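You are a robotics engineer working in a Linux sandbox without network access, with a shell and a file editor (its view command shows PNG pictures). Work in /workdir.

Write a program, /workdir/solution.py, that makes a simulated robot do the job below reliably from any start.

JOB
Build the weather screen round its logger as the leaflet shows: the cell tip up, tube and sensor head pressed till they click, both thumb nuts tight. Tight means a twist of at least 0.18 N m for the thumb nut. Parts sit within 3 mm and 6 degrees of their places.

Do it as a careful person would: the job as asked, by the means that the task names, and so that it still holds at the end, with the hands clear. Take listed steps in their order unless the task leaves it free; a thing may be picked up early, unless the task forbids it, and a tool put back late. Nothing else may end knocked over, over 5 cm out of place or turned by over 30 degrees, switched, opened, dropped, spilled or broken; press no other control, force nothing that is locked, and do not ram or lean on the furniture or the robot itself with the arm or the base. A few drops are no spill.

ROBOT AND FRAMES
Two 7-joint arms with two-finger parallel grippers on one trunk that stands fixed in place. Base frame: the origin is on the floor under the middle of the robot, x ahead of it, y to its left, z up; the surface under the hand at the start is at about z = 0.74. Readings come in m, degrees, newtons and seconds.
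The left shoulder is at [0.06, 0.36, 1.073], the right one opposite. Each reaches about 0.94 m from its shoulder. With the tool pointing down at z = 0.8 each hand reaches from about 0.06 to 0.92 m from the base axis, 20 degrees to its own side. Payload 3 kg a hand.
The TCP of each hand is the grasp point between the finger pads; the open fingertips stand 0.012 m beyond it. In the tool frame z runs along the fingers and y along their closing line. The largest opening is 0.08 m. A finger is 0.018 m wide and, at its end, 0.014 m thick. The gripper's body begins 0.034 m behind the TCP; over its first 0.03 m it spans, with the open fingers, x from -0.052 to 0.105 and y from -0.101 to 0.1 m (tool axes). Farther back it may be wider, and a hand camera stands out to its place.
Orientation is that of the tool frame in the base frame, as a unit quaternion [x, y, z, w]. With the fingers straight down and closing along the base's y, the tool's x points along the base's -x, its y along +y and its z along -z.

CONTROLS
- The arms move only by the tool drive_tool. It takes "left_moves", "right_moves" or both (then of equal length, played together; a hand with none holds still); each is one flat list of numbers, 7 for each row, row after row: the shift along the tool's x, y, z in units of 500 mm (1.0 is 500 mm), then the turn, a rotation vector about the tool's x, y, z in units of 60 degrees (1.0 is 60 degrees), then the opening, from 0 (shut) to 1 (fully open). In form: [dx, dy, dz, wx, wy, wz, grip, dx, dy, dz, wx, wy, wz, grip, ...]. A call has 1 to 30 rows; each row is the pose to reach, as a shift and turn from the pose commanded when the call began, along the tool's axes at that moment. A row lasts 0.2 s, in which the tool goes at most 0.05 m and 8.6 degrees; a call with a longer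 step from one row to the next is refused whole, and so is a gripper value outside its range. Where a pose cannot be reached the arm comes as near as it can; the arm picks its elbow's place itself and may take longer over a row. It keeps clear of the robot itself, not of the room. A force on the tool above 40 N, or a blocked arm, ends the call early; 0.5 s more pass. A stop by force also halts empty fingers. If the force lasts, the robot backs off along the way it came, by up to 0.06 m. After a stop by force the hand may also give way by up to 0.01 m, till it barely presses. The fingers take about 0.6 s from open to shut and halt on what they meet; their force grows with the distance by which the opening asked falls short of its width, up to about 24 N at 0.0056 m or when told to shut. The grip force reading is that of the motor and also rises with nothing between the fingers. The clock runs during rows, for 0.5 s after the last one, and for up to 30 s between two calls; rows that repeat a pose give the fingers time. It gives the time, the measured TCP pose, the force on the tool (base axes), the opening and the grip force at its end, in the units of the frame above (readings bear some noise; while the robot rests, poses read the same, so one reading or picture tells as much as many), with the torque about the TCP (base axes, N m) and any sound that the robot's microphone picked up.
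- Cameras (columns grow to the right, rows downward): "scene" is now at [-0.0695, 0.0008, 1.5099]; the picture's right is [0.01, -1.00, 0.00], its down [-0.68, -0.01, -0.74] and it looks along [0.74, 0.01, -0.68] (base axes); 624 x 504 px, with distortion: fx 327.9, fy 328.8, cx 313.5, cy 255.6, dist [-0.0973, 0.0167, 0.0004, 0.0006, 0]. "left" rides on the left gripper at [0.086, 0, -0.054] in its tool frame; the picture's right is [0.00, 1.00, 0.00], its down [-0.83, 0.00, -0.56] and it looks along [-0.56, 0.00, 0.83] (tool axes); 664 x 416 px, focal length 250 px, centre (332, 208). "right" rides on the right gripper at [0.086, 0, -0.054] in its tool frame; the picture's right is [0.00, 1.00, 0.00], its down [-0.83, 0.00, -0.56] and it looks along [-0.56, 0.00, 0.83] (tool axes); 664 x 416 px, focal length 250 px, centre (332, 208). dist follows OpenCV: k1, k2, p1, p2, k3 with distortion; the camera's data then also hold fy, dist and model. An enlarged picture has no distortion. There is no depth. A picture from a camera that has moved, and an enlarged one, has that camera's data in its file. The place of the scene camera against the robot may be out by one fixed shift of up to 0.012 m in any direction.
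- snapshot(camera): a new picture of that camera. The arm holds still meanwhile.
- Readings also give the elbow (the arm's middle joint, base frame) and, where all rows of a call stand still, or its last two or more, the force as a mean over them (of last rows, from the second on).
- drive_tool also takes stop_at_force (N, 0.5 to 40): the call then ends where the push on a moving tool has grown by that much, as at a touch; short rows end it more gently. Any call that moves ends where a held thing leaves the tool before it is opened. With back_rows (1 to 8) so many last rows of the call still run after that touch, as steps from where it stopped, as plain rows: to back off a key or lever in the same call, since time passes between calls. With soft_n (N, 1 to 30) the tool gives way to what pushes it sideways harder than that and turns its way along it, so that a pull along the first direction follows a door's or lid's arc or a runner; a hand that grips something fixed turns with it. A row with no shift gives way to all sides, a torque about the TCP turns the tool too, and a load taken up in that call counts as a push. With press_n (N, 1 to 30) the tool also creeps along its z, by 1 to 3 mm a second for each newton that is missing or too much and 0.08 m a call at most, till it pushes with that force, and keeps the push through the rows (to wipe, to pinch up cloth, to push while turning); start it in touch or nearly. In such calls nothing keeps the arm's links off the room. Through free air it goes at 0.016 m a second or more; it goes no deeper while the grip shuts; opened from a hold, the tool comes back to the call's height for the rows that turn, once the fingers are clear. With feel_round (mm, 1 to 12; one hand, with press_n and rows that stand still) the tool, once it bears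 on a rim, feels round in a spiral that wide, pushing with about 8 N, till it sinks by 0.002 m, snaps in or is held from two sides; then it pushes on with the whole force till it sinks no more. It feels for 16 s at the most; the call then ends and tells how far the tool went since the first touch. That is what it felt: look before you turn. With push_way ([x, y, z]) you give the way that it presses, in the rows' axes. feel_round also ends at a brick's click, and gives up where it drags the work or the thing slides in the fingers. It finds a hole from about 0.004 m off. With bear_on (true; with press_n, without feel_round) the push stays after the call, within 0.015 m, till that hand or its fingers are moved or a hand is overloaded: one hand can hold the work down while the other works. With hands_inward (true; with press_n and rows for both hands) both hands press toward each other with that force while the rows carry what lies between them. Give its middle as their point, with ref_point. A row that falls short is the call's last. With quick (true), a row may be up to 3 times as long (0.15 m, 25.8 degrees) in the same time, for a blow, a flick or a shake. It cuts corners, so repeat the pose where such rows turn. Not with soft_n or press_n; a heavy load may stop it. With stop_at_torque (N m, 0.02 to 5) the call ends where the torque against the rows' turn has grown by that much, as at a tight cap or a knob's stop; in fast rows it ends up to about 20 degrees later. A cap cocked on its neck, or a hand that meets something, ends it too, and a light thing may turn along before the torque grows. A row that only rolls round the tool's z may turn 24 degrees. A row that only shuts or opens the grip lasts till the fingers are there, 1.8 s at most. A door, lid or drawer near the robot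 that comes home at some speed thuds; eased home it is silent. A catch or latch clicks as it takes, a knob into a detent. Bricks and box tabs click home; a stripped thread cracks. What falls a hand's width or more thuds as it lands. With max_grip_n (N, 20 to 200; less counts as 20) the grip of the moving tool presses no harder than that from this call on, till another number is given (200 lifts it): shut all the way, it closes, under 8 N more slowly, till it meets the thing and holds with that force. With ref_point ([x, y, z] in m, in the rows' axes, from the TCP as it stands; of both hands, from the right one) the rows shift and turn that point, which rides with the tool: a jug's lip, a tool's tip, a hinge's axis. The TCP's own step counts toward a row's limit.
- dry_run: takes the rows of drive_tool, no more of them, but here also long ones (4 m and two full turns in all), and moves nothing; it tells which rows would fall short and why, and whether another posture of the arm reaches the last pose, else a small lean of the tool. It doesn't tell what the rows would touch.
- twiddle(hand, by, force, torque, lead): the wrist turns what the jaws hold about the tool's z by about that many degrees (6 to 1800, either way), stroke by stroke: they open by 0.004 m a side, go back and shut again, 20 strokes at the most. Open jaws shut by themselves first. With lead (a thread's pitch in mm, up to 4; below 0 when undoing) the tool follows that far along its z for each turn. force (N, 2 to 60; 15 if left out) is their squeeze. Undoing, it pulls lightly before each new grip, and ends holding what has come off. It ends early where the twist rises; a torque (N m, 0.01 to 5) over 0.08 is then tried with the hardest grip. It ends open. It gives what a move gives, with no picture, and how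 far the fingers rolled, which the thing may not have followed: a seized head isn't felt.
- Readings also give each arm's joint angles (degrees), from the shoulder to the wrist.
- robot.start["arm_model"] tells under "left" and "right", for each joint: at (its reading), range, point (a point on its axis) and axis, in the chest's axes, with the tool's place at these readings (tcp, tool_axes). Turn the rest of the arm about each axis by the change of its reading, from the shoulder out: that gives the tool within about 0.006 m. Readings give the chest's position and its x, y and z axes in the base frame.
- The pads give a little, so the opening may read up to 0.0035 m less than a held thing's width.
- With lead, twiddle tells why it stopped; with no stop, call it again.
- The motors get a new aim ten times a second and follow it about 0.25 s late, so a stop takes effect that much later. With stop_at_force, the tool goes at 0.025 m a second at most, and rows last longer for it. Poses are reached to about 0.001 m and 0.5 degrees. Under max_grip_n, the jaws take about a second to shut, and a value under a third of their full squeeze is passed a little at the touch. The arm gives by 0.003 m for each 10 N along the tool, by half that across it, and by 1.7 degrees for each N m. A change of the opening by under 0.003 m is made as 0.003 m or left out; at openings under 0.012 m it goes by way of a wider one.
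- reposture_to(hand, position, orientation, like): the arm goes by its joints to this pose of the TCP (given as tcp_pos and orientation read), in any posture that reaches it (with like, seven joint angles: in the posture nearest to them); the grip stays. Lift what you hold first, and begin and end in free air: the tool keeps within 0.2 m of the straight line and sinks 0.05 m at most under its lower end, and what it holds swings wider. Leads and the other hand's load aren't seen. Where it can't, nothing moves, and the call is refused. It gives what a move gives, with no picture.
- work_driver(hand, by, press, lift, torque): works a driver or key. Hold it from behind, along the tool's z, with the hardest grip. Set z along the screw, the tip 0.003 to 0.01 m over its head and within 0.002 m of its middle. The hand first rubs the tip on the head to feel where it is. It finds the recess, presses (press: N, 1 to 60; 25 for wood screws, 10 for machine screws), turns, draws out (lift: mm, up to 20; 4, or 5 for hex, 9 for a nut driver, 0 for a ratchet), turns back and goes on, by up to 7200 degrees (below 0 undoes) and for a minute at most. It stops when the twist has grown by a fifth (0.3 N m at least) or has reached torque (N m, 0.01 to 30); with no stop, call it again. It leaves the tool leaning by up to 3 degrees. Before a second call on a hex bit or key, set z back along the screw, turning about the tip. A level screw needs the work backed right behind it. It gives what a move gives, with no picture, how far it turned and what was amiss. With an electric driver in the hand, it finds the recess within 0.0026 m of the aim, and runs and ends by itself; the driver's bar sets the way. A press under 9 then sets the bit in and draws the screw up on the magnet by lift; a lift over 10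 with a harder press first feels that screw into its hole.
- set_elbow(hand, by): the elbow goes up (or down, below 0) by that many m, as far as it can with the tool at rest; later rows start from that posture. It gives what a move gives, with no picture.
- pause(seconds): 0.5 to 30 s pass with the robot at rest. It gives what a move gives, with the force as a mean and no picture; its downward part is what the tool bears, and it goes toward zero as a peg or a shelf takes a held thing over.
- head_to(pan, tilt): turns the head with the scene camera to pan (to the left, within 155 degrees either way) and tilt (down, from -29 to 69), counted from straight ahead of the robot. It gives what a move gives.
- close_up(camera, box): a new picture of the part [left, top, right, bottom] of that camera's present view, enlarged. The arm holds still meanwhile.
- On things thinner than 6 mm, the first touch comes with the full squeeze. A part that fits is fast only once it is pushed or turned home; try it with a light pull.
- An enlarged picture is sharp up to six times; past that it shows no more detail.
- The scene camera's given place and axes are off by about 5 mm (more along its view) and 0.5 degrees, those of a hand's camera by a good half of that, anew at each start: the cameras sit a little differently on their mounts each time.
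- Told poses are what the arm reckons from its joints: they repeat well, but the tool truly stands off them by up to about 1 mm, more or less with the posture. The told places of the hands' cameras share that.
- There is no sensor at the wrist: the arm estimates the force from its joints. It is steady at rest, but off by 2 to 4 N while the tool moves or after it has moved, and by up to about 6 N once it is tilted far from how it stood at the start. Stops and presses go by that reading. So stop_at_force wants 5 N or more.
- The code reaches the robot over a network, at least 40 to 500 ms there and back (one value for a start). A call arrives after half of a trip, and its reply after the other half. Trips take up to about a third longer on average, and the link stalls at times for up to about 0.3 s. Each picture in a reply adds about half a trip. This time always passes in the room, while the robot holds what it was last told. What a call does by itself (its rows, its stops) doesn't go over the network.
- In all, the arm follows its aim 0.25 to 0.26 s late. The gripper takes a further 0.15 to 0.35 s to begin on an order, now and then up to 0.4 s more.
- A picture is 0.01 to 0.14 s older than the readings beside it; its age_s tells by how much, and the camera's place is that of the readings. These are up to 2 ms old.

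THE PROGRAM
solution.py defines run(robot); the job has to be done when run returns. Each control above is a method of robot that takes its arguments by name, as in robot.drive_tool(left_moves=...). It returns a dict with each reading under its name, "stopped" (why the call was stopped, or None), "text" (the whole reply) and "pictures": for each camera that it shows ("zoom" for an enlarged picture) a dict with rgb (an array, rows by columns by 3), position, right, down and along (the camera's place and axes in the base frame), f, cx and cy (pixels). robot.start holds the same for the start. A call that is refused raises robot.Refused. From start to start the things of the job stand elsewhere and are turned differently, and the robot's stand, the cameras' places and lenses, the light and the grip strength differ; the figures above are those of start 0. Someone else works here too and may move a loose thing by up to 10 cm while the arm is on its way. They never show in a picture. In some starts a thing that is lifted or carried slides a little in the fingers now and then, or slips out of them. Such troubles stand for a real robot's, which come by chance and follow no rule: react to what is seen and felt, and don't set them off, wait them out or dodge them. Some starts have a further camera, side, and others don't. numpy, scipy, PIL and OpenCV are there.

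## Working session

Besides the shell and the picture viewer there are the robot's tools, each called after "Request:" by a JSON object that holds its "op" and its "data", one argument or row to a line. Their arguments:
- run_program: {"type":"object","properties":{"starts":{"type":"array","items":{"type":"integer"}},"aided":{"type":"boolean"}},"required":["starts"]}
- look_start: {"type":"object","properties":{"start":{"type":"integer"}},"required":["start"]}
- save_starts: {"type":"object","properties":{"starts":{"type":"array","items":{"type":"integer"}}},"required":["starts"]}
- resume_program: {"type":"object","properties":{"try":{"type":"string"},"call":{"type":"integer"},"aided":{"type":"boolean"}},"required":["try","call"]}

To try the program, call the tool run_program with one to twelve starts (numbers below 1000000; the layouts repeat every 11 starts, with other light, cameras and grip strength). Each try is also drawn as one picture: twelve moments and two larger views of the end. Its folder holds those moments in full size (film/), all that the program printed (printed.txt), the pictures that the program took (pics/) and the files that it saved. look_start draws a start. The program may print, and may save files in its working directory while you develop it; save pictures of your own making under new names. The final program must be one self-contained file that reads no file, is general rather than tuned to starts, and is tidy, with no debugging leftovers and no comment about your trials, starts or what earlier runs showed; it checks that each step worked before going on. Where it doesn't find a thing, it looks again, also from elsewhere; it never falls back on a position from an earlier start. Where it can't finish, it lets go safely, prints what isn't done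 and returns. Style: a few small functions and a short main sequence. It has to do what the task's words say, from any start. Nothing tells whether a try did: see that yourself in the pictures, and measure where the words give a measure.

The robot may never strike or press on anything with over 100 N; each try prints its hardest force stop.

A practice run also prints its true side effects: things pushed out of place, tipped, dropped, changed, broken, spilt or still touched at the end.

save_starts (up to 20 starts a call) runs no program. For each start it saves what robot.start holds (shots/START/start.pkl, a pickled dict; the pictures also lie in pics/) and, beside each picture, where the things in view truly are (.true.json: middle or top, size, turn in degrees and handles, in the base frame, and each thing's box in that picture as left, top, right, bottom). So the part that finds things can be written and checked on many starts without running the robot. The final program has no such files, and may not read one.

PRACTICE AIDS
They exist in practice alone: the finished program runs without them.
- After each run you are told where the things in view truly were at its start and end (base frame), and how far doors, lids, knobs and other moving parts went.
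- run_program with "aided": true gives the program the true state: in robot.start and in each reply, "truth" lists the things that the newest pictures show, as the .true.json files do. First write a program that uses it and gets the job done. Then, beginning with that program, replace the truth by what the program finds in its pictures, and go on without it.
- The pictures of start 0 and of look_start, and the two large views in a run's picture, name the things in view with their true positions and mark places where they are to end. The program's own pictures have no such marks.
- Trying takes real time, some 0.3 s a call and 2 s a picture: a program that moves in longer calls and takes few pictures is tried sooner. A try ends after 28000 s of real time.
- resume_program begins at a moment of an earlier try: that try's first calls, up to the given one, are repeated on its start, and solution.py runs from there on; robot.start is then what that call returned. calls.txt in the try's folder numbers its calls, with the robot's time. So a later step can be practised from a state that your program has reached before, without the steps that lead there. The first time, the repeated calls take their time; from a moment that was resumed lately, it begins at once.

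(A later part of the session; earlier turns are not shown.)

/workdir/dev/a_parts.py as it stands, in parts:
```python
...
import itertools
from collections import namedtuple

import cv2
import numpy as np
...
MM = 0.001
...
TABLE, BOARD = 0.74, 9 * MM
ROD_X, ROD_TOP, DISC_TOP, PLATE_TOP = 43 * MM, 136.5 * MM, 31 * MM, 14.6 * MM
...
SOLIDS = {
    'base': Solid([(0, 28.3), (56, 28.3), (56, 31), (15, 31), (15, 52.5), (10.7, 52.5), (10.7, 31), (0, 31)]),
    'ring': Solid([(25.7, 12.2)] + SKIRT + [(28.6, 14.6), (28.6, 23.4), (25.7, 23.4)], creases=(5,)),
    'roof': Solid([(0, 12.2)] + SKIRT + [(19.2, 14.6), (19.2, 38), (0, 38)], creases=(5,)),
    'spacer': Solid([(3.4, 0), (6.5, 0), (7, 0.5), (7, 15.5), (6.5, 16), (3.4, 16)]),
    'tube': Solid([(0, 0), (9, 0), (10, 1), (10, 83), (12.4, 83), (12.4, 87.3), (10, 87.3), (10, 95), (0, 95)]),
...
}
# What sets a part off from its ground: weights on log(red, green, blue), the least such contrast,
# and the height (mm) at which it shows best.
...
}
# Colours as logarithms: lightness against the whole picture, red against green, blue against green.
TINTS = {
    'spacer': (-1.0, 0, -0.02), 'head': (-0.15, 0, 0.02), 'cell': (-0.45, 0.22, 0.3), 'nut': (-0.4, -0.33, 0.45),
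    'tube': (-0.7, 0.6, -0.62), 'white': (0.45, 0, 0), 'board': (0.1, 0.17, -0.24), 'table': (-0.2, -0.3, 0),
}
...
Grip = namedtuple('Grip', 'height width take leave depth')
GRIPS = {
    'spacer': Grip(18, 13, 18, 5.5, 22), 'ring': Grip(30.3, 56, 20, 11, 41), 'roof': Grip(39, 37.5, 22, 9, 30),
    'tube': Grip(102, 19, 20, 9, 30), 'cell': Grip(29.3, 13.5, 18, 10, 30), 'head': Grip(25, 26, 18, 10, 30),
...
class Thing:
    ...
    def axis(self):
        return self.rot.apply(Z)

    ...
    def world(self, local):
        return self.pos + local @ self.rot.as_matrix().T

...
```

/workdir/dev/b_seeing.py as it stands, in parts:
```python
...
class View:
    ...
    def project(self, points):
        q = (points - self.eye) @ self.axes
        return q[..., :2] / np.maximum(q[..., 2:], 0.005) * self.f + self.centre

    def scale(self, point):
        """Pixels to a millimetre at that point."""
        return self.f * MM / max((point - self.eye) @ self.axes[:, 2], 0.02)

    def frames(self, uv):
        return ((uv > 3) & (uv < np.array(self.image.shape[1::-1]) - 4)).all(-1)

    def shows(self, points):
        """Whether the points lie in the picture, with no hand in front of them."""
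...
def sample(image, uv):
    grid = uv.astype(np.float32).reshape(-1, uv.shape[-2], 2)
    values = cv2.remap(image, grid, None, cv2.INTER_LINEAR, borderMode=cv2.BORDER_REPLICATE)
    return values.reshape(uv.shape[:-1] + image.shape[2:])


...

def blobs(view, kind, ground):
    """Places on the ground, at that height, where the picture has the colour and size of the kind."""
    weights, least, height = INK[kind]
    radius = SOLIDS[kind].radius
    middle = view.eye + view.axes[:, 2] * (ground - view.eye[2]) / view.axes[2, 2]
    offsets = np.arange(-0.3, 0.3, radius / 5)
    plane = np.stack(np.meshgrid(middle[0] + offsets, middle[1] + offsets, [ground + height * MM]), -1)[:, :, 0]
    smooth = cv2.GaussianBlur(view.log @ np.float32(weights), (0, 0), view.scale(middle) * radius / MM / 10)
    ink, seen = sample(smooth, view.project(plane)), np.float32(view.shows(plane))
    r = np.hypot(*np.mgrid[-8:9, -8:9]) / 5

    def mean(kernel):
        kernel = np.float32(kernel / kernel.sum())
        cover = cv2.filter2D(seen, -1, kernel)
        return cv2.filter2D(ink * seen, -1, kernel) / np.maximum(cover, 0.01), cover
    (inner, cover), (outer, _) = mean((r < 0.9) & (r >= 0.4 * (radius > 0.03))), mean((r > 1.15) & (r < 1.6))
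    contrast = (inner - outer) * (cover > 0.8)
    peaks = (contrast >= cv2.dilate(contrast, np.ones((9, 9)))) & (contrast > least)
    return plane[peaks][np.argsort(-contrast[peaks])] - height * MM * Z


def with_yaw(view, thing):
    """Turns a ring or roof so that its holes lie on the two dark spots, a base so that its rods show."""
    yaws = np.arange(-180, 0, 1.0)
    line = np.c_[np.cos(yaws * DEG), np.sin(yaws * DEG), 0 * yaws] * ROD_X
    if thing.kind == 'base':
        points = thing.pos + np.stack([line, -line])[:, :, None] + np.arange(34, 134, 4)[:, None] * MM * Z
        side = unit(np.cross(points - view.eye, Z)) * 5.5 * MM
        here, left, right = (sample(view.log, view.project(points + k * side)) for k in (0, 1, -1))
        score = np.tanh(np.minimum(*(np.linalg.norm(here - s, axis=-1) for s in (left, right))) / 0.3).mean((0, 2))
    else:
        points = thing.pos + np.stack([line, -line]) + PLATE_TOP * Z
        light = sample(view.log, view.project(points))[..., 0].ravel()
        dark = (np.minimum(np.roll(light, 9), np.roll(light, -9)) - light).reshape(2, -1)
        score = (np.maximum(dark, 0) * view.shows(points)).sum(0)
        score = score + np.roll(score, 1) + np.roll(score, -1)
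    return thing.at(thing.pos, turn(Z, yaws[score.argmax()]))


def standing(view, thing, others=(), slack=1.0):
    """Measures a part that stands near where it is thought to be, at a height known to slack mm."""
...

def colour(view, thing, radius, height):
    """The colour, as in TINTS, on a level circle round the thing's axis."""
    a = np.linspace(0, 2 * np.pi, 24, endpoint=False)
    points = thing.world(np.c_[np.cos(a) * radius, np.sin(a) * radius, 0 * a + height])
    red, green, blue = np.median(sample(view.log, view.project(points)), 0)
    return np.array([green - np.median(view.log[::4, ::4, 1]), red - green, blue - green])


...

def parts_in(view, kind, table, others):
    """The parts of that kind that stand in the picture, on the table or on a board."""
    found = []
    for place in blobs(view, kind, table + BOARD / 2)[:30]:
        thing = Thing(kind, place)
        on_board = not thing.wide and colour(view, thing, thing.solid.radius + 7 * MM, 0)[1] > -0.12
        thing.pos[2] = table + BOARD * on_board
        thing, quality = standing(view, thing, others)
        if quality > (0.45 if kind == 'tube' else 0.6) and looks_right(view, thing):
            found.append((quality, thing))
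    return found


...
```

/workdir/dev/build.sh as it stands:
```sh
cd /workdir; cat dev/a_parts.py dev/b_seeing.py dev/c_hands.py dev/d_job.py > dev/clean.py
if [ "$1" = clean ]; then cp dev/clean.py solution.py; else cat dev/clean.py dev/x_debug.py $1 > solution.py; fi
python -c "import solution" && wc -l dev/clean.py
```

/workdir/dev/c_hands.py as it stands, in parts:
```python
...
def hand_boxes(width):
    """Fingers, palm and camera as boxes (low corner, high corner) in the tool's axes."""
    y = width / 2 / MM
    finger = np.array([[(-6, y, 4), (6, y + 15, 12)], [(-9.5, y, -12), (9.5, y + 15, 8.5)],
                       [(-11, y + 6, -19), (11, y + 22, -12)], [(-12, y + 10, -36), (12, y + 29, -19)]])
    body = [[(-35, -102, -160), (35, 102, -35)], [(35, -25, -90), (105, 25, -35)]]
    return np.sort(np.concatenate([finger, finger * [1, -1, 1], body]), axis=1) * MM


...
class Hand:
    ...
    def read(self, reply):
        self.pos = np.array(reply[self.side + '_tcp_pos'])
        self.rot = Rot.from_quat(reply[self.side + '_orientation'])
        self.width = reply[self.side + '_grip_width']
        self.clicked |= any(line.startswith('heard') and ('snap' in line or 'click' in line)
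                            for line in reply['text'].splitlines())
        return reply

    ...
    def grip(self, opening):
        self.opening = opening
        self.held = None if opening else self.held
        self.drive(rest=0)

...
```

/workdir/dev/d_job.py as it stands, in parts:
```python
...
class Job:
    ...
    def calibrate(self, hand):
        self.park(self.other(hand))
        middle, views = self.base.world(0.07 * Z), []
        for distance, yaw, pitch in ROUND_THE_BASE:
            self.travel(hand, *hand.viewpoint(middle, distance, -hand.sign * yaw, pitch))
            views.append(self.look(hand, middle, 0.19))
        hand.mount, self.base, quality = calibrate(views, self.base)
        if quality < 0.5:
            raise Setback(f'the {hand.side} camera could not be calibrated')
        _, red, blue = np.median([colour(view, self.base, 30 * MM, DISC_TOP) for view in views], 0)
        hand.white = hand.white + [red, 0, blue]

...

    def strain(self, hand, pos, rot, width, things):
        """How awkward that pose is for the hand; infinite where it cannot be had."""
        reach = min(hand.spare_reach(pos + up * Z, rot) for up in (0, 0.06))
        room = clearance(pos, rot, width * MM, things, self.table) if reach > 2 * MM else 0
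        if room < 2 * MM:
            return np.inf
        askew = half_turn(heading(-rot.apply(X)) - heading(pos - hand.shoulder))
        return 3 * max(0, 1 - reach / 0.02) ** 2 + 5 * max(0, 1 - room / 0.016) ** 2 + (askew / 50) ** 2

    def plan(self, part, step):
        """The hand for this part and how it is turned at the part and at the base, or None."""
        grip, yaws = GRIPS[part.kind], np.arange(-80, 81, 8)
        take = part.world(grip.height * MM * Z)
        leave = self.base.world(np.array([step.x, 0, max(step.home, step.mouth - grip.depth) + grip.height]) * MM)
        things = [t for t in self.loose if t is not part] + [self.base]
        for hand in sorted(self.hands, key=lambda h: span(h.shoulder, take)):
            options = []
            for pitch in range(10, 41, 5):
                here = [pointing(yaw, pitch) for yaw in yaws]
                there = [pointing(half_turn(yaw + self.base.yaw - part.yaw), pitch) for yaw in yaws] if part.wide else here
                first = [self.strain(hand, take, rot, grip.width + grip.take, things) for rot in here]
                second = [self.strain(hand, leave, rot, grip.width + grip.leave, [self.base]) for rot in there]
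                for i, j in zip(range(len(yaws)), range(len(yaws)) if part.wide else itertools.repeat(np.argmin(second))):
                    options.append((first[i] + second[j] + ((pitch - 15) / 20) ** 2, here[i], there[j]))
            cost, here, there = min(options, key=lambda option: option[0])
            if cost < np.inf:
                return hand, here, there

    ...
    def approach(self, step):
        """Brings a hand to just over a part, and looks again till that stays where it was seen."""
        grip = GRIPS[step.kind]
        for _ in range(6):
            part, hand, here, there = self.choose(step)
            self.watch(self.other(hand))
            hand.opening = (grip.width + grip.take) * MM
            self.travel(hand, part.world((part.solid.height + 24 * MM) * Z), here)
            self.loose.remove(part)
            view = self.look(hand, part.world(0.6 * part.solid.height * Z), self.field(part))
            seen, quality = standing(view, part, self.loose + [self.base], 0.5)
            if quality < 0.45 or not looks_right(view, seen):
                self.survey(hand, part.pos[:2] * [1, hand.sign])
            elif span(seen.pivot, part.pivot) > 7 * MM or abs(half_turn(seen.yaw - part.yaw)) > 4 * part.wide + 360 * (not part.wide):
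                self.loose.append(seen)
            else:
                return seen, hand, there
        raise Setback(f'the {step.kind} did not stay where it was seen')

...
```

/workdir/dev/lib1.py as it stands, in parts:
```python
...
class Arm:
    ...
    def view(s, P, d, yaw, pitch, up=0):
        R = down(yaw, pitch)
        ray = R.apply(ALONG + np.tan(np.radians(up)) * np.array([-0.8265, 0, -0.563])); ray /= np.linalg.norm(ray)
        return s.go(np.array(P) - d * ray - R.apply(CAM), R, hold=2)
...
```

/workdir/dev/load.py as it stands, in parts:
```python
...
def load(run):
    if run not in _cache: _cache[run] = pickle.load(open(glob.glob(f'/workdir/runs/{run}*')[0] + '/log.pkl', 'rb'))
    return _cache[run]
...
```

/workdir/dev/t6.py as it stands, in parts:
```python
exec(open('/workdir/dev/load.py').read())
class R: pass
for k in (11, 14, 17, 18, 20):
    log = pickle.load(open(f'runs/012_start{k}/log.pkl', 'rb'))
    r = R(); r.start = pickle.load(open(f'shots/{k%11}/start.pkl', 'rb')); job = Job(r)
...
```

View /workdir/tmp/a.png

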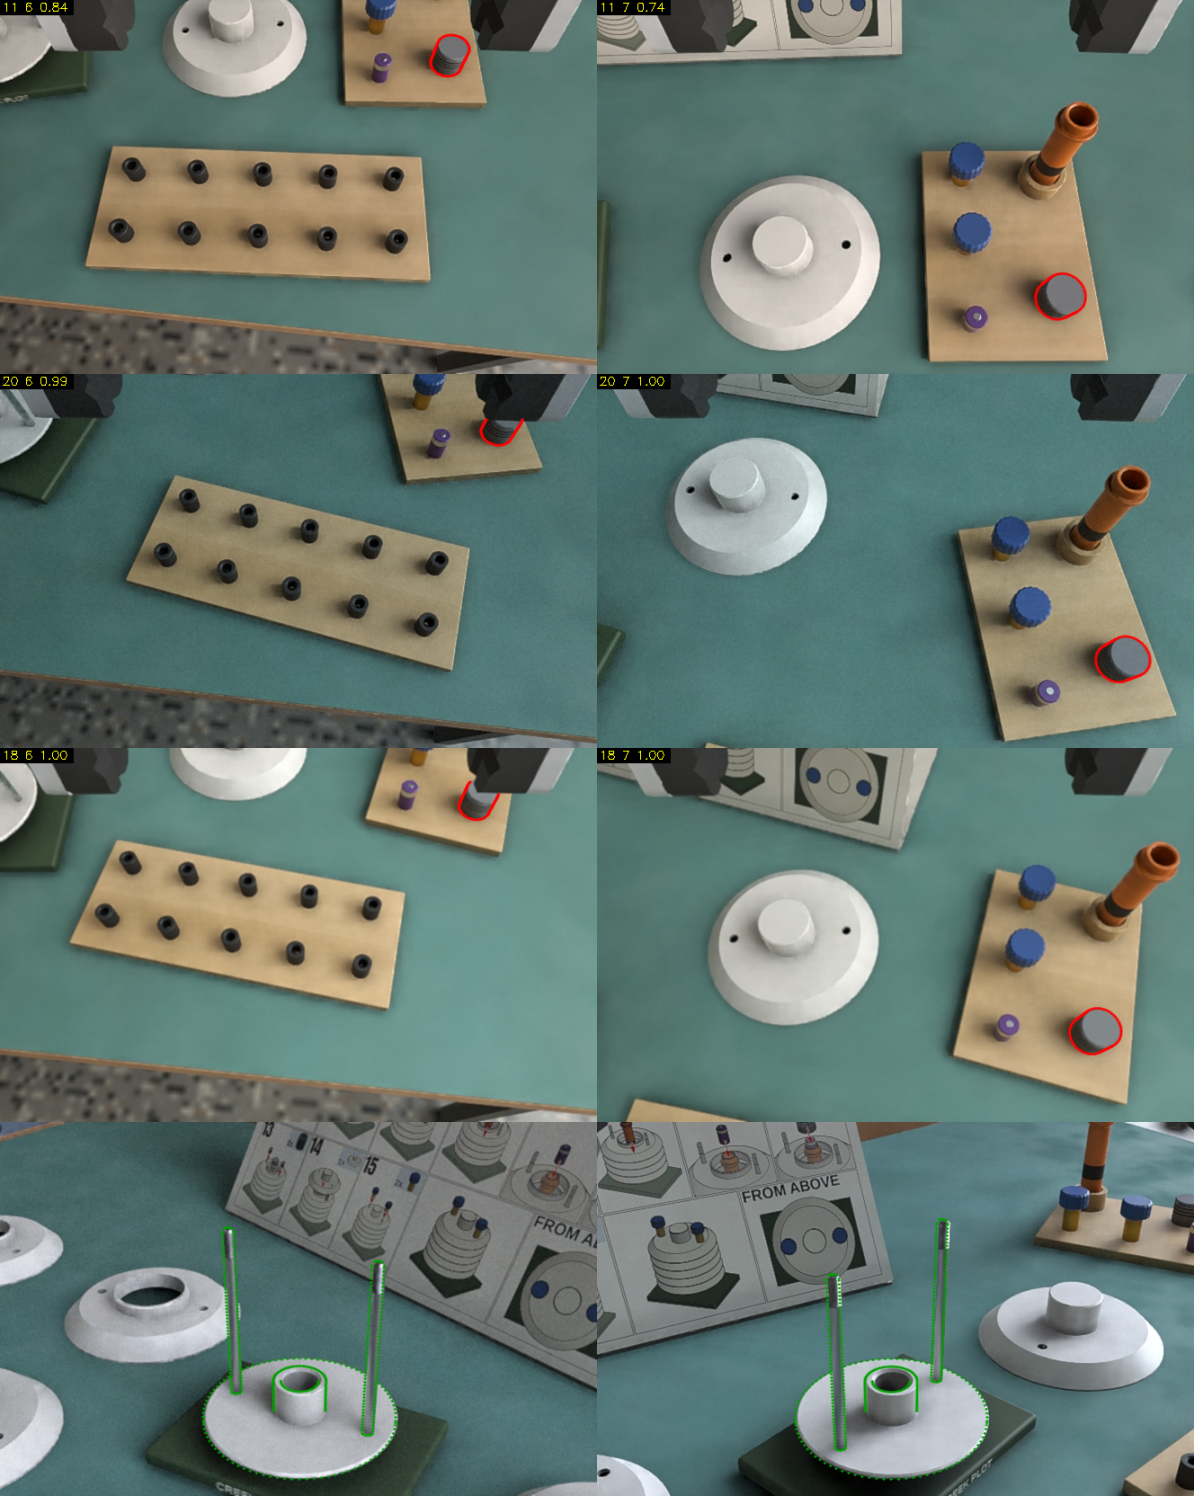

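```bash
cd /workdir && python - <<'EOF'
exec(open('/workdir/dev/load.py').read())
for k in (11, 17, 20):
    log = pickle.load(open(f'runs/012_start{k}/log.pkl', 'rb'))
    out=[]
    for e in log:
        L=np.log(e[1]['rgb'][::4,::4].reshape(-1,3)+10.); t=L[(L[:,0]-L[:,1]<-0.2)&(L[:,2]-L[:,1]<0.2)]
        out.append(f'{np.median(t[:,1]):.2f}/{L[:,1].mean():.2f}')
    print(k,' '.join(out))
p='dev/a_parts.py'; s=open(p).read()
a=s.index('# What sets a part off'); b=s.index('# Colours as logarithms')
s=s[:a]+'''# The height (mm) at which a part shows its colour best.
SHOWS_AT = {'base': 31, 'ring': 13, 'roof': 13, 'spacer': 12, 'head': 20, 'cell': 20, 'tube': 85, 'nut': 34}
'''+s[b:]
s=s.replace("lightness against the whole picture","lightness against the table")
open(p,'w').write(s)
p='dev/b_seeing.py'; s=open(p).read()
a=s.index('def blobs('); b=s.index('def with_yaw(')
s=s[:a]+'''def blobs(view, kind, ground):
    """Places on the ground, at that height, where the picture has the colour and size of the kind."""
    radius, height = SOLIDS[kind].radius, SHOWS_AT[kind] * MM
    middle = view.eye + view.axes[:, 2] * (ground - view.eye[2]) / view.axes[2, 2]
    offsets = np.arange(-0.3, 0.3, radius / 5)
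    plane = np.stack(np.meshgrid(middle[0] + offsets, middle[1] + offsets, [ground + height]), -1)[:, :, 0]
    ink = cv2.GaussianBlur(view.mask(kind), (0, 0), view.scale(middle) * radius / MM / 10)
    ink, seen = sample(ink, view.project(plane)), np.float32(view.shows(plane))
    r = np.hypot(*np.mgrid[-9:10, -9:10]) / 5

    def mean(kernel):
        kernel = np.float32(kernel / kernel.sum())
        cover = cv2.filter2D(seen, -1, kernel)
        return cv2.filter2D(ink * seen, -1, kernel) / np.maximum(cover, 0.01), cover
    (inner, cover), (outer, _) = mean((r < 0.95) & (r >= 0.4 * (radius > 0.03))), mean((r > 1.15) & (r < 1.8))
    contrast = (inner - outer) * (cover > 0.8)
    peaks = (contrast >= cv2.dilate(contrast, np.ones((11, 11)))) & (contrast > 0.35)
    return plane[peaks][np.argsort(-contrast[peaks])] - height * Z


'''+s[b:]
a=s.index('def colour('); b=s.index('def parts_in(')
s=s[:a]+'''def circle(view, image, thing, radius, height):
    """The image's values on a level circle round the thing's axis."""
    a = np.linspace(0, 2 * np.pi, 24, endpoint=False)
    return sample(image, view.project(thing.world(np.c_[np.cos(a) * radius, np.sin(a) * radius, 0 * a + height])))


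def looks_right(view, thing):
    """Whether the thing has its kind's colour; a ring also has a hole where the roof has none."""
    body, middle = (circle(view, view.mask(thing.kind), thing, share * thing.solid.radius, SHOWS_AT[thing.kind] * MM)
                    for share in (0.7, 0.15))
    return body.mean() > 0.5 and (not thing.wide or (middle.mean() > 0.5) == (thing.kind == 'roof'))


'''+s[b:]
s=s.replace("on_board = not thing.wide and colour(view, thing, thing.solid.radius + 7 * MM, 0)[1] > -0.12",
 "on_board = not thing.wide and circle(view, view.mask('board'), thing, thing.solid.radius + 7 * MM, 0).mean() > 0.25")
s=s.replace('''    def frames(self, uv):''','''    @cached_property
    def tints(self):
        """For each pixel, the number of the nearest colour in TINTS."""
        red, green, blue = self.log.transpose(2, 0, 1)
        table = red - green <= np.percentile(red - green, 25)
        colour = np.stack([green - np.median(green[table]), red - green, blue - green], -1)
        return np.argmin([np.linalg.norm((colour - tint) * [0.5, 1, 1], axis=-1) for tint in TINTS.values()], 0)

    def mask(self, name):
        return np.float32(self.tints == list(TINTS).index(name if name in TINTS else 'white'))

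    def frames(self, uv):''')
open(p,'w').write(s)
p='dev/a_parts.py'; s=open(p).read()
s=s.replace("from collections import namedtuple\n","from collections import namedtuple\nfrom functools import cached_property\n")
open(p,'w').write(s)
p='dev/d_job.py'; s=open(p).read()
s=s.replace('''        _, red, blue = np.median([colour(view, self.base, 30 * MM, DISC_TOP) for view in views], 0)
        hand.white = hand.white + [red, 0, blue]''','''        white = np.median([circle(view, view.log, self.base, 30 * MM, DISC_TOP) for view in views], (0, 1))
        hand.white = hand.white + white - white[1]''')
s=s.replace("if quality < 0.45 or not looks_right(view, seen):","if quality < 0.45:")
s=s.replace("def strain(self, hand, pos, rot, width, things):\n        \"\"\"How awkward that pose is for the hand; infinite where it cannot be had.\"\"\"","def strain(self, hand, pos, rot, width, things, ample):\n        \"\"\"How awkward that pose is for the hand; infinite where it cannot be had.\"\"\"")
s=s.replace("max(0, 1 - room / 0.016)","max(0, 1 - room / ample)")
s=s.replace("grip.width + grip.take, things)","grip.width + grip.take, things, 16 * MM)").replace("grip.width + grip.leave, [self.base])","grip.width + grip.leave, [self.base], 6 * MM)")
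open(p,'w').write(s)
EOF
sh dev/build.sh; python dev/t6.py | sed 's/spacer(/s(/g'
```

```text
11 4.80/4.82 4.79/4.82 4.67/4.70 4.60/4.63 4.76/4.71 4.76/4.75 4.86/4.78 4.85/4.86 4.82/4.83 4.82/4.77 4.91/4.83 4.65/4.73 4.77/4.81 4.77/4.77 4.65/4.64 4.60/4.72 4.84/4.86
17 4.84/4.87 4.77/4.80 4.78/4.82 4.69/4.69 4.84/4.72 4.83/4.81 4.93/4.85 4.92/4.91 4.72/4.71 4.74/4.67 4.79/4.66 4.78/4.74 4.72/4.72 4.66/4.62 4.65/4.65 4.73/4.76 4.88/4.81
20 4.77/4.79 4.74/4.77 4.74/4.77 4.70/4.66 4.82/4.65 4.80/4.77 4.76/4.67 4.87/4.83 4.72/4.68 4.84/4.75 4.79/4.63 4.64/4.58 4.74/4.75 4.77/4.73 4.68/4.69 4.75/4.80 4.79/4.73
838 dev/clean.py
11 7s s(655,-173,748) s(667,-374,748) s(658,-223,748) s(661,-273,749) s(605,-176,749) s(608,-226,749) s(664,-324,748) s(616,-377,748) s(611,-276,749) s(613,-326,749) nut(879,-352,748) nut(823,-357,748) tube(882,-414,749) roof(808,-226,739) head(787,-419,750) cell(768,-361,748) ring(671,380,739) ring(648,174,739) head(529,274,740) ring(860,353,739) ring(820,160,739)
    2s  spr(-0,15)(32,15) spr(-0,15)(24,15) ril(-24,15)(-27,15) spr(-0,15)(32,15) spr(-0,15)(24,15) ril(-32,15)(-21,15) spr(-0,15)(32,15) spr(-0,15)(24,15) ril(-48,15)(-18,15) spr(-0,15)(32,15) spr(-0,15)(24,15) ril(-48,10)(-14,10) tur(-0,15)(24,15) cer(-0,10)(24,10) hel(-8,15)(-32,15) spr(-0,10)(64,10) spr(-0,20)(24,20) ror(40,15)(45,15) nur(-0,15)(32,15) nur(-0,15)(24,15)
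14 7s s(694,-172,749) s(635,-212,749) s(644,-163,749) s(676,-271,749) s(626,-262,749) s(685,-221,749) s(667,-320,749) s(658,-370,748) s(617,-311,749) s(608,-361,749) nut(862,-394,748) head(798,-429,750) nut(911,-418,748) cell(812,-369,748) roof(849,-203,740) tube(885,-474,749) ring(650,159,739) ring(669,332,740) ring(856,367,740) ring(840,165,739)
    1s  spr(32,10)(32,10) spr(40,15)(24,15) ril(-24,15)(-43,15) spr(32,10)(32,10) spr(40,15)(24,15) ril(-24,15)(-39,15) spr(32,10)(32,10) spr(32,10)(24,10) ril(-40,10)(-35,10) spr(-0,10)(32,10) spr(8,10)(24,10) ril(-40,15)(-42,15) tur(-8,15)(24,15) cer(-0,10)(24,10) her(-8,15)(24,15) spr(-0,15)(48,15) spr(-0,15)(40,15) ror(32,15)(26,15) nur(-0,15)(32,15) nur(-0,25)(24,25)
17 7s s(659,-126,750) s(665,-276,750) s(609,-128,750) s(661,-176,750) s(663,-226,750) s(667,-327,750) s(613,-228,750) s(611,-178,750) s(615,-278,750) s(617,-328,750) head(533,-458,742) head(872,-435,751) nut(930,-338,750) roof(810,-202,740) nut(881,-364,750) cell(832,-389,750) tube(960,-395,751) ring(668,337,741) ring(668,160,742) ring(828,367,741) ring(845,170,742)
    1s  spr(48,10)(24,10) spr(-0,15)(24,15) ril(-16,15)(-25,15) spr(48,15)(24,15) spr(-0,15)(24,15) ril(-24,15)(-22,15) spr(-0,15)(24,15) spr(-0,15)(24,15) ril(-40,15)(-21,15) spr(-0,15)(24,15) spr(-0,15)(24,15) ril(-24,15)(-20,15) tur(-0,40)(16,40) cer(-0,10)(24,10) her(16,20)(24,20) spr(-0,15)(64,15) spr(-0,15)(24,15) ror(40,15)(37,15) nur(-8,30)(24,30) nur(-0,15)(24,15)
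18 7s s(656,-148,748) s(634,-348,748) s(645,-248,748) s(690,-303,748) s(684,-353,748) s(695,-253,748) s(651,-198,748) s(701,-203,748) s(706,-153,748) s(640,-298,748) head(799,-442,749) nut(851,-392,748) cell(797,-380,748) roof(860,-218,739) nut(905,-403,748) tube(887,-459,749) ring(689,368,740) ring(676,169,740) ring(846,169,740) ring(851,389,740)
    2s  spr(40,10)(32,10) spr(40,15)(24,15) ril(-24,15)(-26,15) spr(40,10)(32,10) spr(40,15)(24,15) ril(-16,15)(-30,15) spr(-8,15)(32,15) spr(40,15)(24,15) ril(-32,15)(-26,15) spr(-8,15)(32,15) spr(-8,15)(24,15) ril(-16,10)(-23,10) tur(-8,15)(16,15) cer(-0,10)(24,10) her(-8,15)(32,15) spr(-0,15)(56,15) spr(-0,15)(48,15) ror(32,15)(29,15) nur(-0,15)(32,15) nur(-0,25)(24,25)
20 7s s(662,-407,748) s(671,-357,748) s(687,-258,749) s(696,-208,749) s(646,-200,749) s(613,-398,749) s(629,-299,749) s(638,-250,749) s(621,-349,749) s(679,-307,749) head(800,-464,750) nut(881,-385,748) cell(773,-409,748) nut(827,-397,748) roof(914,-171,740) tube(888,-442,749) ring(657,350,740) ring(671,171,740) ring(839,169,740) ring(851,377,740)
    1s  spr(32,10)(32,10) spr(40,15)(24,15) ril(-16,15)(-48,15) spr(16,10)(32,10) spr(40,15)(24,15) ril(-32,10)(-42,10) spr(-0,10)(32,10) spr(16,10)(24,10) ril(-48,15)(-45,15) spr(-16,15)(32,15) spr(-16,15)(24,15) ril(-40,10)(-41,10) tur(-8,15)(24,15) cer(-0,10)(24,10) her(8,15)(24,15) spr(-8,15)(40,15) spr(-0,15)(32,15) ror(24,35)(11,35) nur(-0,15)(32,15) nur(-0,15)(24,15)
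```

```bash
cd /workdir && python - <<'EOF'
p='dev/b_seeing.py'; s=open(p).read()
s=s.replace('''        on_board = not thing.wide and circle(view, view.mask('board'), thing, thing.solid.radius + 7 * MM, 0).mean() > 0.25
        thing.pos[2] = table + BOARD * on_board
        thing, quality = standing(view, thing, others)
        if quality > (0.45 if kind == 'tube' else 0.6) and looks_right(view, thing):''','''        board, bare = (circle(view, view.mask(name), thing, thing.solid.radius + 9 * MM, 0).mean()
                       for name in ('board', 'table'))
        thing.pos[2] = table + BOARD * (board > 0.5 * bare and not thing.wide)
        thing, quality = standing(view, thing, others)
        if board + bare > 0.45 and quality > (0.45 if kind == 'tube' else 0.6) and looks_right(view, thing):''')
open(p,'w').write(s)
p='dev/a_parts.py'; s=open(p).read()
s=s.replace("Grip(18, 13, 18, 5.5, 22)","Grip(18, 13, 18, 5.5, 20)")
open(p,'w').write(s)
p='dev/c_hands.py'; s=open(p).read()
s=s.replace("(11, y + 22, -12)","(11, y + 19, -12)")
open(p,'w').write(s)
EOF
sh dev/build.sh; python dev/t6.py | sed 's/spacer([0-9,-]*)/s/g; s/spr([-0-9,]*)//g' | cut -c1-330
```

```text
839 dev/clean.py
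11 8s s s s s s s s s s s nut(879,-352,748) nut(823,-357,748) tube(882,-414,749) roof(808,-226,739) head(787,-419,750) cell(768,-361,748) ring(671,380,739) ring(648,174,739) ring(860,353,739) ring(820,160,739)
    2s  (32,15) (24,15) ril(-24,15)(-27,15) (32,15) (24,15) ril(-32,15)(-21,15) (32,15) (24,15) ril(-48,15)(-18,15) (32,15) (24,15) ril(-48,10)(-14,10) tur(-0,15)(24,15) cer(-0,10)(24,10) her(-0,15)(24,15) (16,10) (24,15) ror(40,15)(45,15) nur(-0,15)(32,15) nur(-0,15)(24,15)
14 8s s s s s s s s s s s nut(862,-394,748) head(798,-429,750) nut(911,-418,748) cell(812,-369,748) roof(849,-203,740) tube(885,-474,749) ring(650,159,739) ring(669,332,740) ring(856,367,740) ring(840,165,739)
    1s  (32,10) (24,15) ril(-24,15)(-43,15) (32,10) (24,10) ril(-24,15)(-39,15) (32,15) (24,10) ril(-40,10)(-35,10) (32,15) (24,15) ril(-40,15)(-42,15) tur(-8,15)(24,15) cer(-0,10)(24,10) her(-8,15)(24,15) (48,15) (40,15) ror(32,15)(26,15) nur(-0,15)(32,15) nur(-0,25)(24,25)
17 8s s s s s s s s s s s head(872,-435,751) nut(930,-338,750) roof(810,-202,740) nut(881,-364,750) cell(832,-389,750) tube(960,-395,751) ring(668,337,741) ring(668,160,742) ring(828,367,741) ring(845,170,742)
    1s  (24,10) (24,15) ril(-16,15)(-25,15) (24,15) (24,15) ril(-24,15)(-22,15) (24,15) (24,15) ril(-40,15)(-21,15) (24,15) (24,15) ril(-24,15)(-20,15) tur(-0,40)(24,40) cer(-0,10)(24,10) her(16,20)(24,20) (16,10) (16,15) ror(40,15)(37,15) nur(-8,30)(24,30) nur(-0,15)(24,15)
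18 7s s s s s s s s s s s head(799,-442,749) nut(851,-392,748) cell(797,-380,748) roof(860,-218,739) nut(905,-403,748) tube(887,-459,749) ring(689,368,740) ring(676,169,740) ring(846,169,740) ring(851,389,740)
    2s  (32,10) (24,15) ril(-24,15)(-26,15) (32,10) (24,15) ril(-16,15)(-30,15) (32,15) (24,15) ril(-32,15)(-26,15) (32,15) (24,15) ril(-16,10)(-23,10) tur(-8,15)(24,15) cer(-0,10)(24,10) her(-8,15)(32,15) (56,15) (16,15) ror(32,15)(29,15) nur(-0,15)(32,15) nur(-0,25)(24,25)
20 7s s s s s s s s s s s head(800,-464,750) nut(881,-385,748) cell(773,-409,748) nut(827,-397,748) roof(914,-171,740) tube(888,-442,749) ring(657,350,740) ring(671,171,740) ring(839,169,740) ring(851,377,740)
    1s  (32,10) (24,15) ril(-16,15)(-48,15) (32,15) (24,15) ril(-32,10)(-42,10) (32,15) (24,15) ril(-48,15)(-45,15) (32,15) (24,15) ril(-40,10)(-41,10) tur(-8,15)(24,15) cer(-0,10)(24,10) her(8,15)(24,15) (40,15) (32,15) ror(24,35)(11,35) nur(-0,15)(32,15) nur(-0,15)(24,15)
```

Request:
{"op": "run_program", "data": {
  "starts": [22,25]
}}

```text
start 22: the program ran to its end; ended at 128 s after 91 calls; force stops 0; side effects: screen spacer is still touched; picture: runs/013_start22/film.png
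truly, at the start (base frame, m): screen base middle [0.764, -0.023, 0.808], turned -74.0 degrees; louvre ring middle [0.648, 0.175, 0.752], turned -85.0 degrees; louvre ring middle [0.671, 0.38, 0.752], turned -109.0 degrees; louvre ring middle [0.82, 0.162, 0.752], turned -72.0 degrees; louvre ring middle [0.86, 0.354, 0.752], turned -105.0 degrees; screen roof middle [0.806, -0.226, 0.759], turned -79.0 degrees; spacer middle [0.603, -0.176, 0.757], turned -87.0 degrees; spacer middle [0.606, -0.226, 0.757], turned -87.0 degrees; spacer middle [0.61, -0.276, 0.757], turned -87.0 degrees; spacer middle [0.613, -0.326, 0.757], turned -87.0 degrees; spacer middle [0.616, -0.375, 0.757], turned -87.0 degrees; spacer middle [0.653, -0.173, 0.757], turned -87.0 degrees; spacer middle [0.656, -0.223, 0.757], turned -87.0 degrees; spacer middle [0.659, -0.273, 0.757], turned -87.0 degrees; spacer middle [0.662, -0.323, 0.757], turned -87.0 degrees; spacer middle [0.665, -0.372, 0.757], turned -87.0 degrees
truly, at the end (base frame, m): screen base middle [0.764, -0.023, 0.808], turned -74.0 degrees; louvre ring middle [0.648, 0.175, 0.752], turned -85.0 degrees; louvre ring middle [0.671, 0.38, 0.752], turned -109.0 degrees; louvre ring middle [0.82, 0.162, 0.752], turned -72.0 degrees; louvre ring middle [0.86, 0.354, 0.752], turned -105.0 degrees; screen roof middle [0.806, -0.226, 0.759], turned -79.0 degrees; spacer middle [0.603, -0.176, 0.757], turned -87.0 degrees; spacer middle [0.606, -0.226, 0.757], turned -87.0 degrees; spacer middle [0.61, -0.276, 0.757], turned -87.0 degrees; spacer middle [0.613, -0.326, 0.757], turned -87.0 degrees; spacer middle [0.616, -0.375, 0.757], turned -87.0 degrees; spacer middle [0.752, 0.02, 0.887], turned -56.0 degrees; spacer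 middle [0.659, -0.273, 0.757], turned -87.0 degrees; spacer middle [0.662, -0.323, 0.757], turned -87.0 degrees; spacer middle [0.665, -0.372, 0.757], turned -87.0 degrees; logger cell middle [0.767, -0.36, 0.761], turned -85.0 degrees
Not done: the spacer does not sit right in the fingers
cpu 12 ['SETBACK the spacer does not sit right in the fingers call 91']

start 25: the program ran to its end; ended at 547 s after 468 calls; force stops 0; side effects: screen louvre is still touched; picture: runs/013_start25/film.png
truly, at the start (base frame, m): screen base middle [0.77, -0.018, 0.808], turned -96.0 degrees; louvre ring middle [0.649, 0.16, 0.752], turned -82.0 degrees; louvre ring middle [0.669, 0.331, 0.752], turned -102.0 degrees; louvre ring middle [0.839, 0.166, 0.752], turned -78.0 degrees; louvre ring middle [0.856, 0.366, 0.752], turned -94.0 degrees; screen roof middle [0.848, -0.204, 0.759], turned -90.0 degrees; spacer middle [0.643, -0.163, 0.757], turned -100.0 degrees; spacer middle [0.634, -0.213, 0.757], turned -100.0 degrees; spacer middle [0.625, -0.262, 0.757], turned -100.0 degrees; spacer middle [0.616, -0.311, 0.757], turned -100.0 degrees; spacer middle [0.607, -0.36, 0.757], turned -100.0 degrees; spacer middle [0.693, -0.172, 0.757], turned -100.0 degrees; spacer middle [0.683, -0.222, 0.757], turned -100.0 degrees; spacer middle [0.674, -0.271, 0.757], turned -100.0 degrees; spacer middle [0.665, -0.32, 0.757], turned -100.0 degrees; spacer middle [0.656, -0.369, 0.757], turned -100.0 degrees
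truly, at the end (base frame, m): screen base middle [0.77, -0.018, 0.808], turned -96.0 degrees; louvre ring middle [0.77, -0.018, 0.805], turned -96.0 degrees; louvre ring middle [0.77, -0.018, 0.823], turned -96.0 degrees; louvre ring middle [0.77, -0.018, 0.787], turned -97.0 degrees; louvre ring middle [0.771, -0.018, 0.891], turned -105.0 degrees; screen roof middle [0.848, -0.204, 0.759], turned -90.0 degrees; spacer middle [0.765, -0.061, 0.779], turned -111.0 degrees; spacer middle [0.765, -0.061, 0.797], turned -109.0 degrees; spacer middle [0.765, -0.061, 0.816], turned -109.0 degrees; spacer middle [0.765, -0.061, 0.834], turned -73.0 degrees; spacer middle [0.607, -0.36, 0.757], turned -100.0 degrees; spacer middle [0.775, 0.024, 0.779], turned -101.0 degrees; spacer middle [0.775, 0.025, 0.797], turned -103.0 degrees; spacer middle [0.774, 0.024, 0.816], turned -59.0 degrees; spacer middle [0.656, -0.369, 0.757], turned -100.0 degrees; logger cell middle [0.811, -0.369, 0.761], turned -117.0 degrees
Not done: the ring did not go on
cpu 34 ['SETBACK the ring did not go on call 468']
```

```bash
cd /workdir; tail -12 runs/013_start22/log.txt | cut -c1-190; echo; grep -v "aligned\|survey" runs/013_start25/log.txt | cut -c1-150 | sed -n '1,45p'
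```

```text
 112.6   fit22 v[25] aligned q=0.80 base [764.3 -23.1 739.8] tilt [ 0.  -0.1] yaw -74.7
 112.6   fit23 v[24, 25] sight q=0.89 spacer [754.8  20.4 878. ] tilt [ 0.3 -0.5] yaw 33.2
 112.6   sight: shift [ 2.6  2.  -1.8] in base [-43.9   2.9 138.3] dyaw -72.3 w 12.5
 115.4   lower 6.8 -> 1.0
 119.4   fit24 v[26] aligned q=0.81 base [762.8 -22.2 740. ] tilt [ 0.1 -0.2] yaw -74.4
 119.4   fit25 v[27] aligned q=0.88 base [763.8 -22.7 738.6] tilt [-0.2  0. ] yaw -74.5
 119.4   fit26 v[26, 27] sight q=0.88 spacer [753.7  19.6 888.9] tilt [0.6 0.3] yaw 32.2
 119.4   sight: shift [ 1.3  0.4 -0.9] in base [-43.5   1.6 149.2] dyaw -73.3 w 12.5
 127.0   fit27 v[28] aligned q=0.71 base [768.  -18.8 739.7] tilt [ 0.2 -0. ] yaw -75.0
 127.0   fit28 v[29] aligned q=0.81 base [764.3 -23.1 739.8] tilt [ 0.1 -0.2] yaw -74.7
 127.0   fit29 v[28, 29] sight q=0.28 spacer [749.4  17.9 878.1] tilt [-3.9 -3.5] yaw 31.9
 127.0 SETBACK the spacer does not sit right in the fingers call 91

   4.8   fit0 v[0] standing q=0.48 base [770.3 -17.5 742.2] tilt [0. 0.] yaw 0.0
   4.8   fit1 v[0] standing q=0.91 base [770.1 -17.5 742.6] tilt [0. 0.] yaw -96.4
   4.8   fit2 v[0] standing q=0.14 base [652.  139.5 741.6] tilt [0. 0.] yaw 0.0
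   4.8   fit3 v[0] standing q=0.15 base [651.5 138.5 743.3] tilt [0. 0.] yaw -35.0
   4.8   fit4 v[0] standing q=0.17 base [828.2 145.2 734.4] tilt [0. 0.] yaw 0.0
   4.8   fit5 v[0] standing q=0.22 base [829.4 146.7 731.8] tilt [0. 0.] yaw -154.2
   4.8   fit6 v[0] standing q=0.19 base [ 824.9 -169.9  740.4] tilt [0. 0.] yaw 0.0
   4.8   fit7 v[0] standing q=0.19 base [ 823.8 -169.5  740.9] tilt [0. 0.] yaw -68.0
  22.2 calibrated right [ 0.2 -1.5  2.2 -1.2 -1.2 -4.3] base [769.8 -17.7 740.5] tilt [0. 0.] yaw -96.3 [-2.5  0.  -0.8]
  51.5 calibrated left [-1.   0.1 -0.2 -2.  -6.8  6.6] base [769.3 -17.9 740.5] tilt [0. 0.] yaw -96.7 [-5.   0.   1.6]
  59.7 STEP 0 Step(kind='spacer', x=-43, home=31.0, mouth=136.5) call 41
  59.7  plan spacer [ 693.6 -171.3  748.7] tilt [0. 0.] yaw 0.0 ('right', '(32,10)', '(32,10)')
  67.8   fit8 v[15] standing q=0.90 spacer [ 692.2 -172.5  750.3] tilt [0. 0.] yaw 0.0
  71.2   lower 20.9 -> 20.9
  78.5   fit11 v[16, 17] sight q=0.88 spacer [774.7  24.9 890.4] tilt [-1.1 -1.1] yaw -0.3
  78.5   sight: shift [ 0.1  0.5 -0.6] in base [-43.1   0.4 150. ] dyaw -83.7 w 12.6
  81.3   fit14 v[18, 19] sight q=0.78 spacer [774.3  25.  880.1] tilt [0.7 0.4] yaw -0.3
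  81.3   sight: shift [ 0.1 -0.1 -0.2] in base [-43.2   0.  139.6] dyaw -83.6 w 12.6
  83.7   lower 8.1 -> 8.4
  85.5   lower 14.7 -> 14.3
  86.7    #61 right [774.8  24.6 876.4] w 18.5 F [-0.1, 0.3, 1.3] ['heard: thud']
  87.8   fit16 v[20] height_of q=0.88 spacer [774.7  24.8 771.4] tilt [-0.7  0.3] yaw -96.7
  87.8   height -0.0
  87.8 STEP 1 Step(kind='spacer', x=43, home=31.0, mouth=136.5) call 63
  87.8  plan spacer [ 644.1 -162.3  748.8] tilt [0. 0.] yaw 0.0 ('right', '(40,15)', '(24,15)')
  91.9   fit17 v[21] standing q=0.88 spacer [ 642.9 -163.6  750.2] tilt [0. 0.] yaw 0.0
  95.3   lower 20.7 -> 20.6
 102.4   fit20 v[22, 23] sight q=0.95 spacer [764.4 -60.1 891.1] tilt [-0.9 -1.6] yaw -16.6
 102.4   sight: shift [ 0.2  0.7 -0.2] in base [ 42.5   0.1 150.6] dyaw 80.1 w 12.6
 108.7   fit23 v[24, 25] sight q=0.85 spacer [763.9 -60.  880.5] tilt [-1.2  0.3] yaw -16.4
 108.7   sight: shift [-0.2 -0.2 -0. ] in base [ 42.5  -0.4 140. ] dyaw 80.3 w 12.6
 111.5   fit26 v[26, 27] sight q=0.82 spacer [764.6 -60.8 880.4] tilt [ 3.  -0.9] yaw -17.0
 111.5   sight: shift [ 0.1  0.1 -0.1] in base [ 43.2   0.3 139.9] dyaw 79.6 w 12.6
 113.1   fit29 v[28, 29] sight q=0.83 spacer [764.  -60.6 880.5] tilt [-2.1  0.8] yaw -16.6
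 113.1   sight: shift [-0.3 -0.   0.2] in base [ 43.   -0.3 140. ] dyaw 80.1 w 12.6
 117.2   fit32 v[30, 31] sight q=0.84 spacer [764.6 -60.3 880.3] tilt [-1.   0.4] yaw -16.5
 117.2   sight: shift [ 0.3 -0.1 -0. ] in base [ 42.6   0.3 139.8] dyaw 80.2 w 12.6
 119.6   lower 8.3 -> 8.5
 121.3   lower 14.8 -> 14.7
 122.5    #97 right [765.4 -60.1 875.3] w 18.5 F [0.4, -0.5, 0.7] ['heard: thud']
 123.7   fit34 v[32] height_of q=0.91 spacer [764.8 -60.7 771.7] tilt [-0.6  0.7] yaw -96.7
 123.7   height 0.2
 123.7 STEP 2 Step(kind='ring', x=0, home=35.0, mouth=124.3) call 99
 123.7  plan ring [839.1 164.8 739.6] tilt [0. 0.] yaw -78.0 ('left', '(-24,15)', '(-43,15)')
 130.2   fit35 v[33] standing q=0.77 ring [838.4 166.  741. ] tilt [0. 0.] yaw -78.0
```

```bash
cd /workdir && tail -62 runs/013_start25/log.txt | cut -c1-170 | head -44
```

```text
 460.3   lower 15.7 -> 15.7
 468.9   fit145 v[104] aligned q=0.85 base [770.  -17.5 740. ] tilt [-0.1  0. ] yaw -96.9
 468.9   fit146 v[105] aligned q=0.79 base [770.  -17.8 741. ] tilt [-0.   0.1] yaw -96.6
 468.9   fit147 v[104, 105] sight q=0.62 ring [769.6 -18.  891. ] tilt [ 0.  -0.3] yaw -97.0
 468.9   sight: shift [ 0.5 -0.2 -0.1] in base [  0.    0.3 150.5] dyaw -0.3 w 56.3
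 472.1   fit148 v[106] aligned q=0.78 base [769.9 -17.7 739.8] tilt [-0.  0.] yaw -96.7
 472.1   fit149 v[107] aligned q=0.83 base [771.1 -17.  740.6] tilt [-0.2 -0.1] yaw -96.4
 472.1   fit150 v[106, 107] sight q=0.61 ring [768.9 -18.7 868.9] tilt [ 0.1 -0.1] yaw -95.2
 472.1   sight: shift [-0.2 -0.7  0.4] in base [  0.8  -0.3 128.4] dyaw 1.5 w 55.4
 477.7   fit151 v[108] aligned q=0.76 base [770.  -17.6 739.8] tilt [-0.1 -0. ] yaw -96.7
 477.7   fit152 v[109] aligned q=0.83 base [771.2 -17.  740.5] tilt [-0.2 -0.1] yaw -96.4
 477.7   fit153 v[108, 109] sight q=0.60 ring [769.2 -18.2 868.4] tilt [ 0.1 -0. ] yaw -94.4
 477.7   sight: shift [0.1 0.2 0.1] in base [  0.3  -0.1 127.9] dyaw 2.2 w 55.4
 480.6   lower 8.6 -> 3.0
 484.2   fit154 v[110] aligned q=0.69 base [770.1 -17.5 740. ] tilt [-0. -0.] yaw -96.7
 484.2   fit155 v[111] aligned q=0.80 base [770.  -17.8 741. ] tilt [-0.   0.1] yaw -96.6
 484.2   fit156 v[110, 111] sight q=0.54 ring [768.5 -17.1 890.1] tilt [ 0.1 -0.1] yaw -96.6
 484.2   sight: shift [-0.1 -0.1 -0.2] in base [ -0.7  -0.9 149.6] dyaw 0.0 w 55.4
 490.9   fit157 v[112] aligned q=0.81 base [770.1 -17.7 739.8] tilt [-0.1 -0.1] yaw -96.7
 490.9   fit158 v[113] aligned q=0.84 base [771.2 -16.9 740.5] tilt [-0.2 -0.1] yaw -96.4
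 490.9   fit159 v[112, 113] sight q=0.60 ring [769.9 -17.1 868.3] tilt [ 0.2 -0.4] yaw -96.5
 490.9   sight: shift [ 0.5  0.4 -0.3] in base [ -0.9   0.5 127.8] dyaw 0.2 w 55.4
 496.5   fit160 v[114] aligned q=0.73 base [769.9 -17.6 739.7] tilt [-0.1 -0. ] yaw -96.7
 496.5   fit161 v[115] aligned q=0.82 base [770.6 -17.2 740.8] tilt [-0.1 -0. ] yaw -96.5
 496.5   fit162 v[114, 115] sight q=0.59 ring [769.8 -18.3 868.1] tilt [ 0.2 -0.4] yaw -96.7
 496.5   sight: shift [ 0.   0.  -0.2] in base [  0.3   0.6 127.6] dyaw -0.0 w 55.4
 502.1   fit163 v[116] aligned q=0.75 base [770.5 -17.5 739.8] tilt [-0.1  0. ] yaw -96.7
 502.1   fit164 v[117] aligned q=0.84 base [771.2 -16.9 740.5] tilt [-0.2 -0.1] yaw -96.4
 502.1   fit165 v[116, 117] sight q=0.61 ring [768.7 -17.6 868.5] tilt [-0.3  0.1] yaw -96.5
 502.1   sight: shift [-0.5 -0.3  0.7] in base [ -0.2  -0.7 128. ] dyaw 0.1 w 55.4
 507.8   fit166 v[118] aligned q=0.70 base [770.2 -17.5 739.5] tilt [-0.1 -0.1] yaw -96.7
 507.8   fit167 v[119] aligned q=0.85 base [771.2 -16.9 740.5] tilt [-0.2 -0.1] yaw -96.4
 507.8   fit168 v[118, 119] sight q=0.61 ring [770.1 -16.9 867.7] tilt [-0.  0.] yaw -96.3
 507.8   sight: shift [ 0.6  0.3 -0.6] in base [ -1.1   0.7 127.2] dyaw 0.3 w 55.4
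 510.6   lower 7.9 -> 3.1
 514.2   fit169 v[120] aligned q=0.69 base [770.  -17.6 739.9] tilt [0. 0.] yaw -96.6
 514.2   fit170 v[121] aligned q=0.79 base [770.8 -17.3 740.5] tilt [-0.1  0. ] yaw -96.5
 514.2   fit171 v[120, 121] sight q=0.69 ring [768.8 -18.  892. ] tilt [-0.  0.] yaw -96.6
 514.2   sight: shift [-0.7 -0.3  0.4] in base [  0.1  -0.5 151.5] dyaw 0.1 w 55.4
 520.9   fit172 v[122] aligned q=0.71 base [770.  -17.5 739.9] tilt [-0.1 -0. ] yaw -96.7
 520.9   fit173 v[123] aligned q=0.85 base [771.1 -16.9 740.5] tilt [-0.2 -0.1] yaw -96.4
 520.9   fit174 v[122, 123] sight q=0.56 ring [769.4 -18.1 868.8] tilt [ 0.1 -0. ] yaw -96.9
 520.9   sight: shift [ 0.2 -0.2 -0.1] in base [  0.1   0.1 128.3] dyaw -0.2 w 55.4
 523.9   lower 9.0 -> 3.8
```

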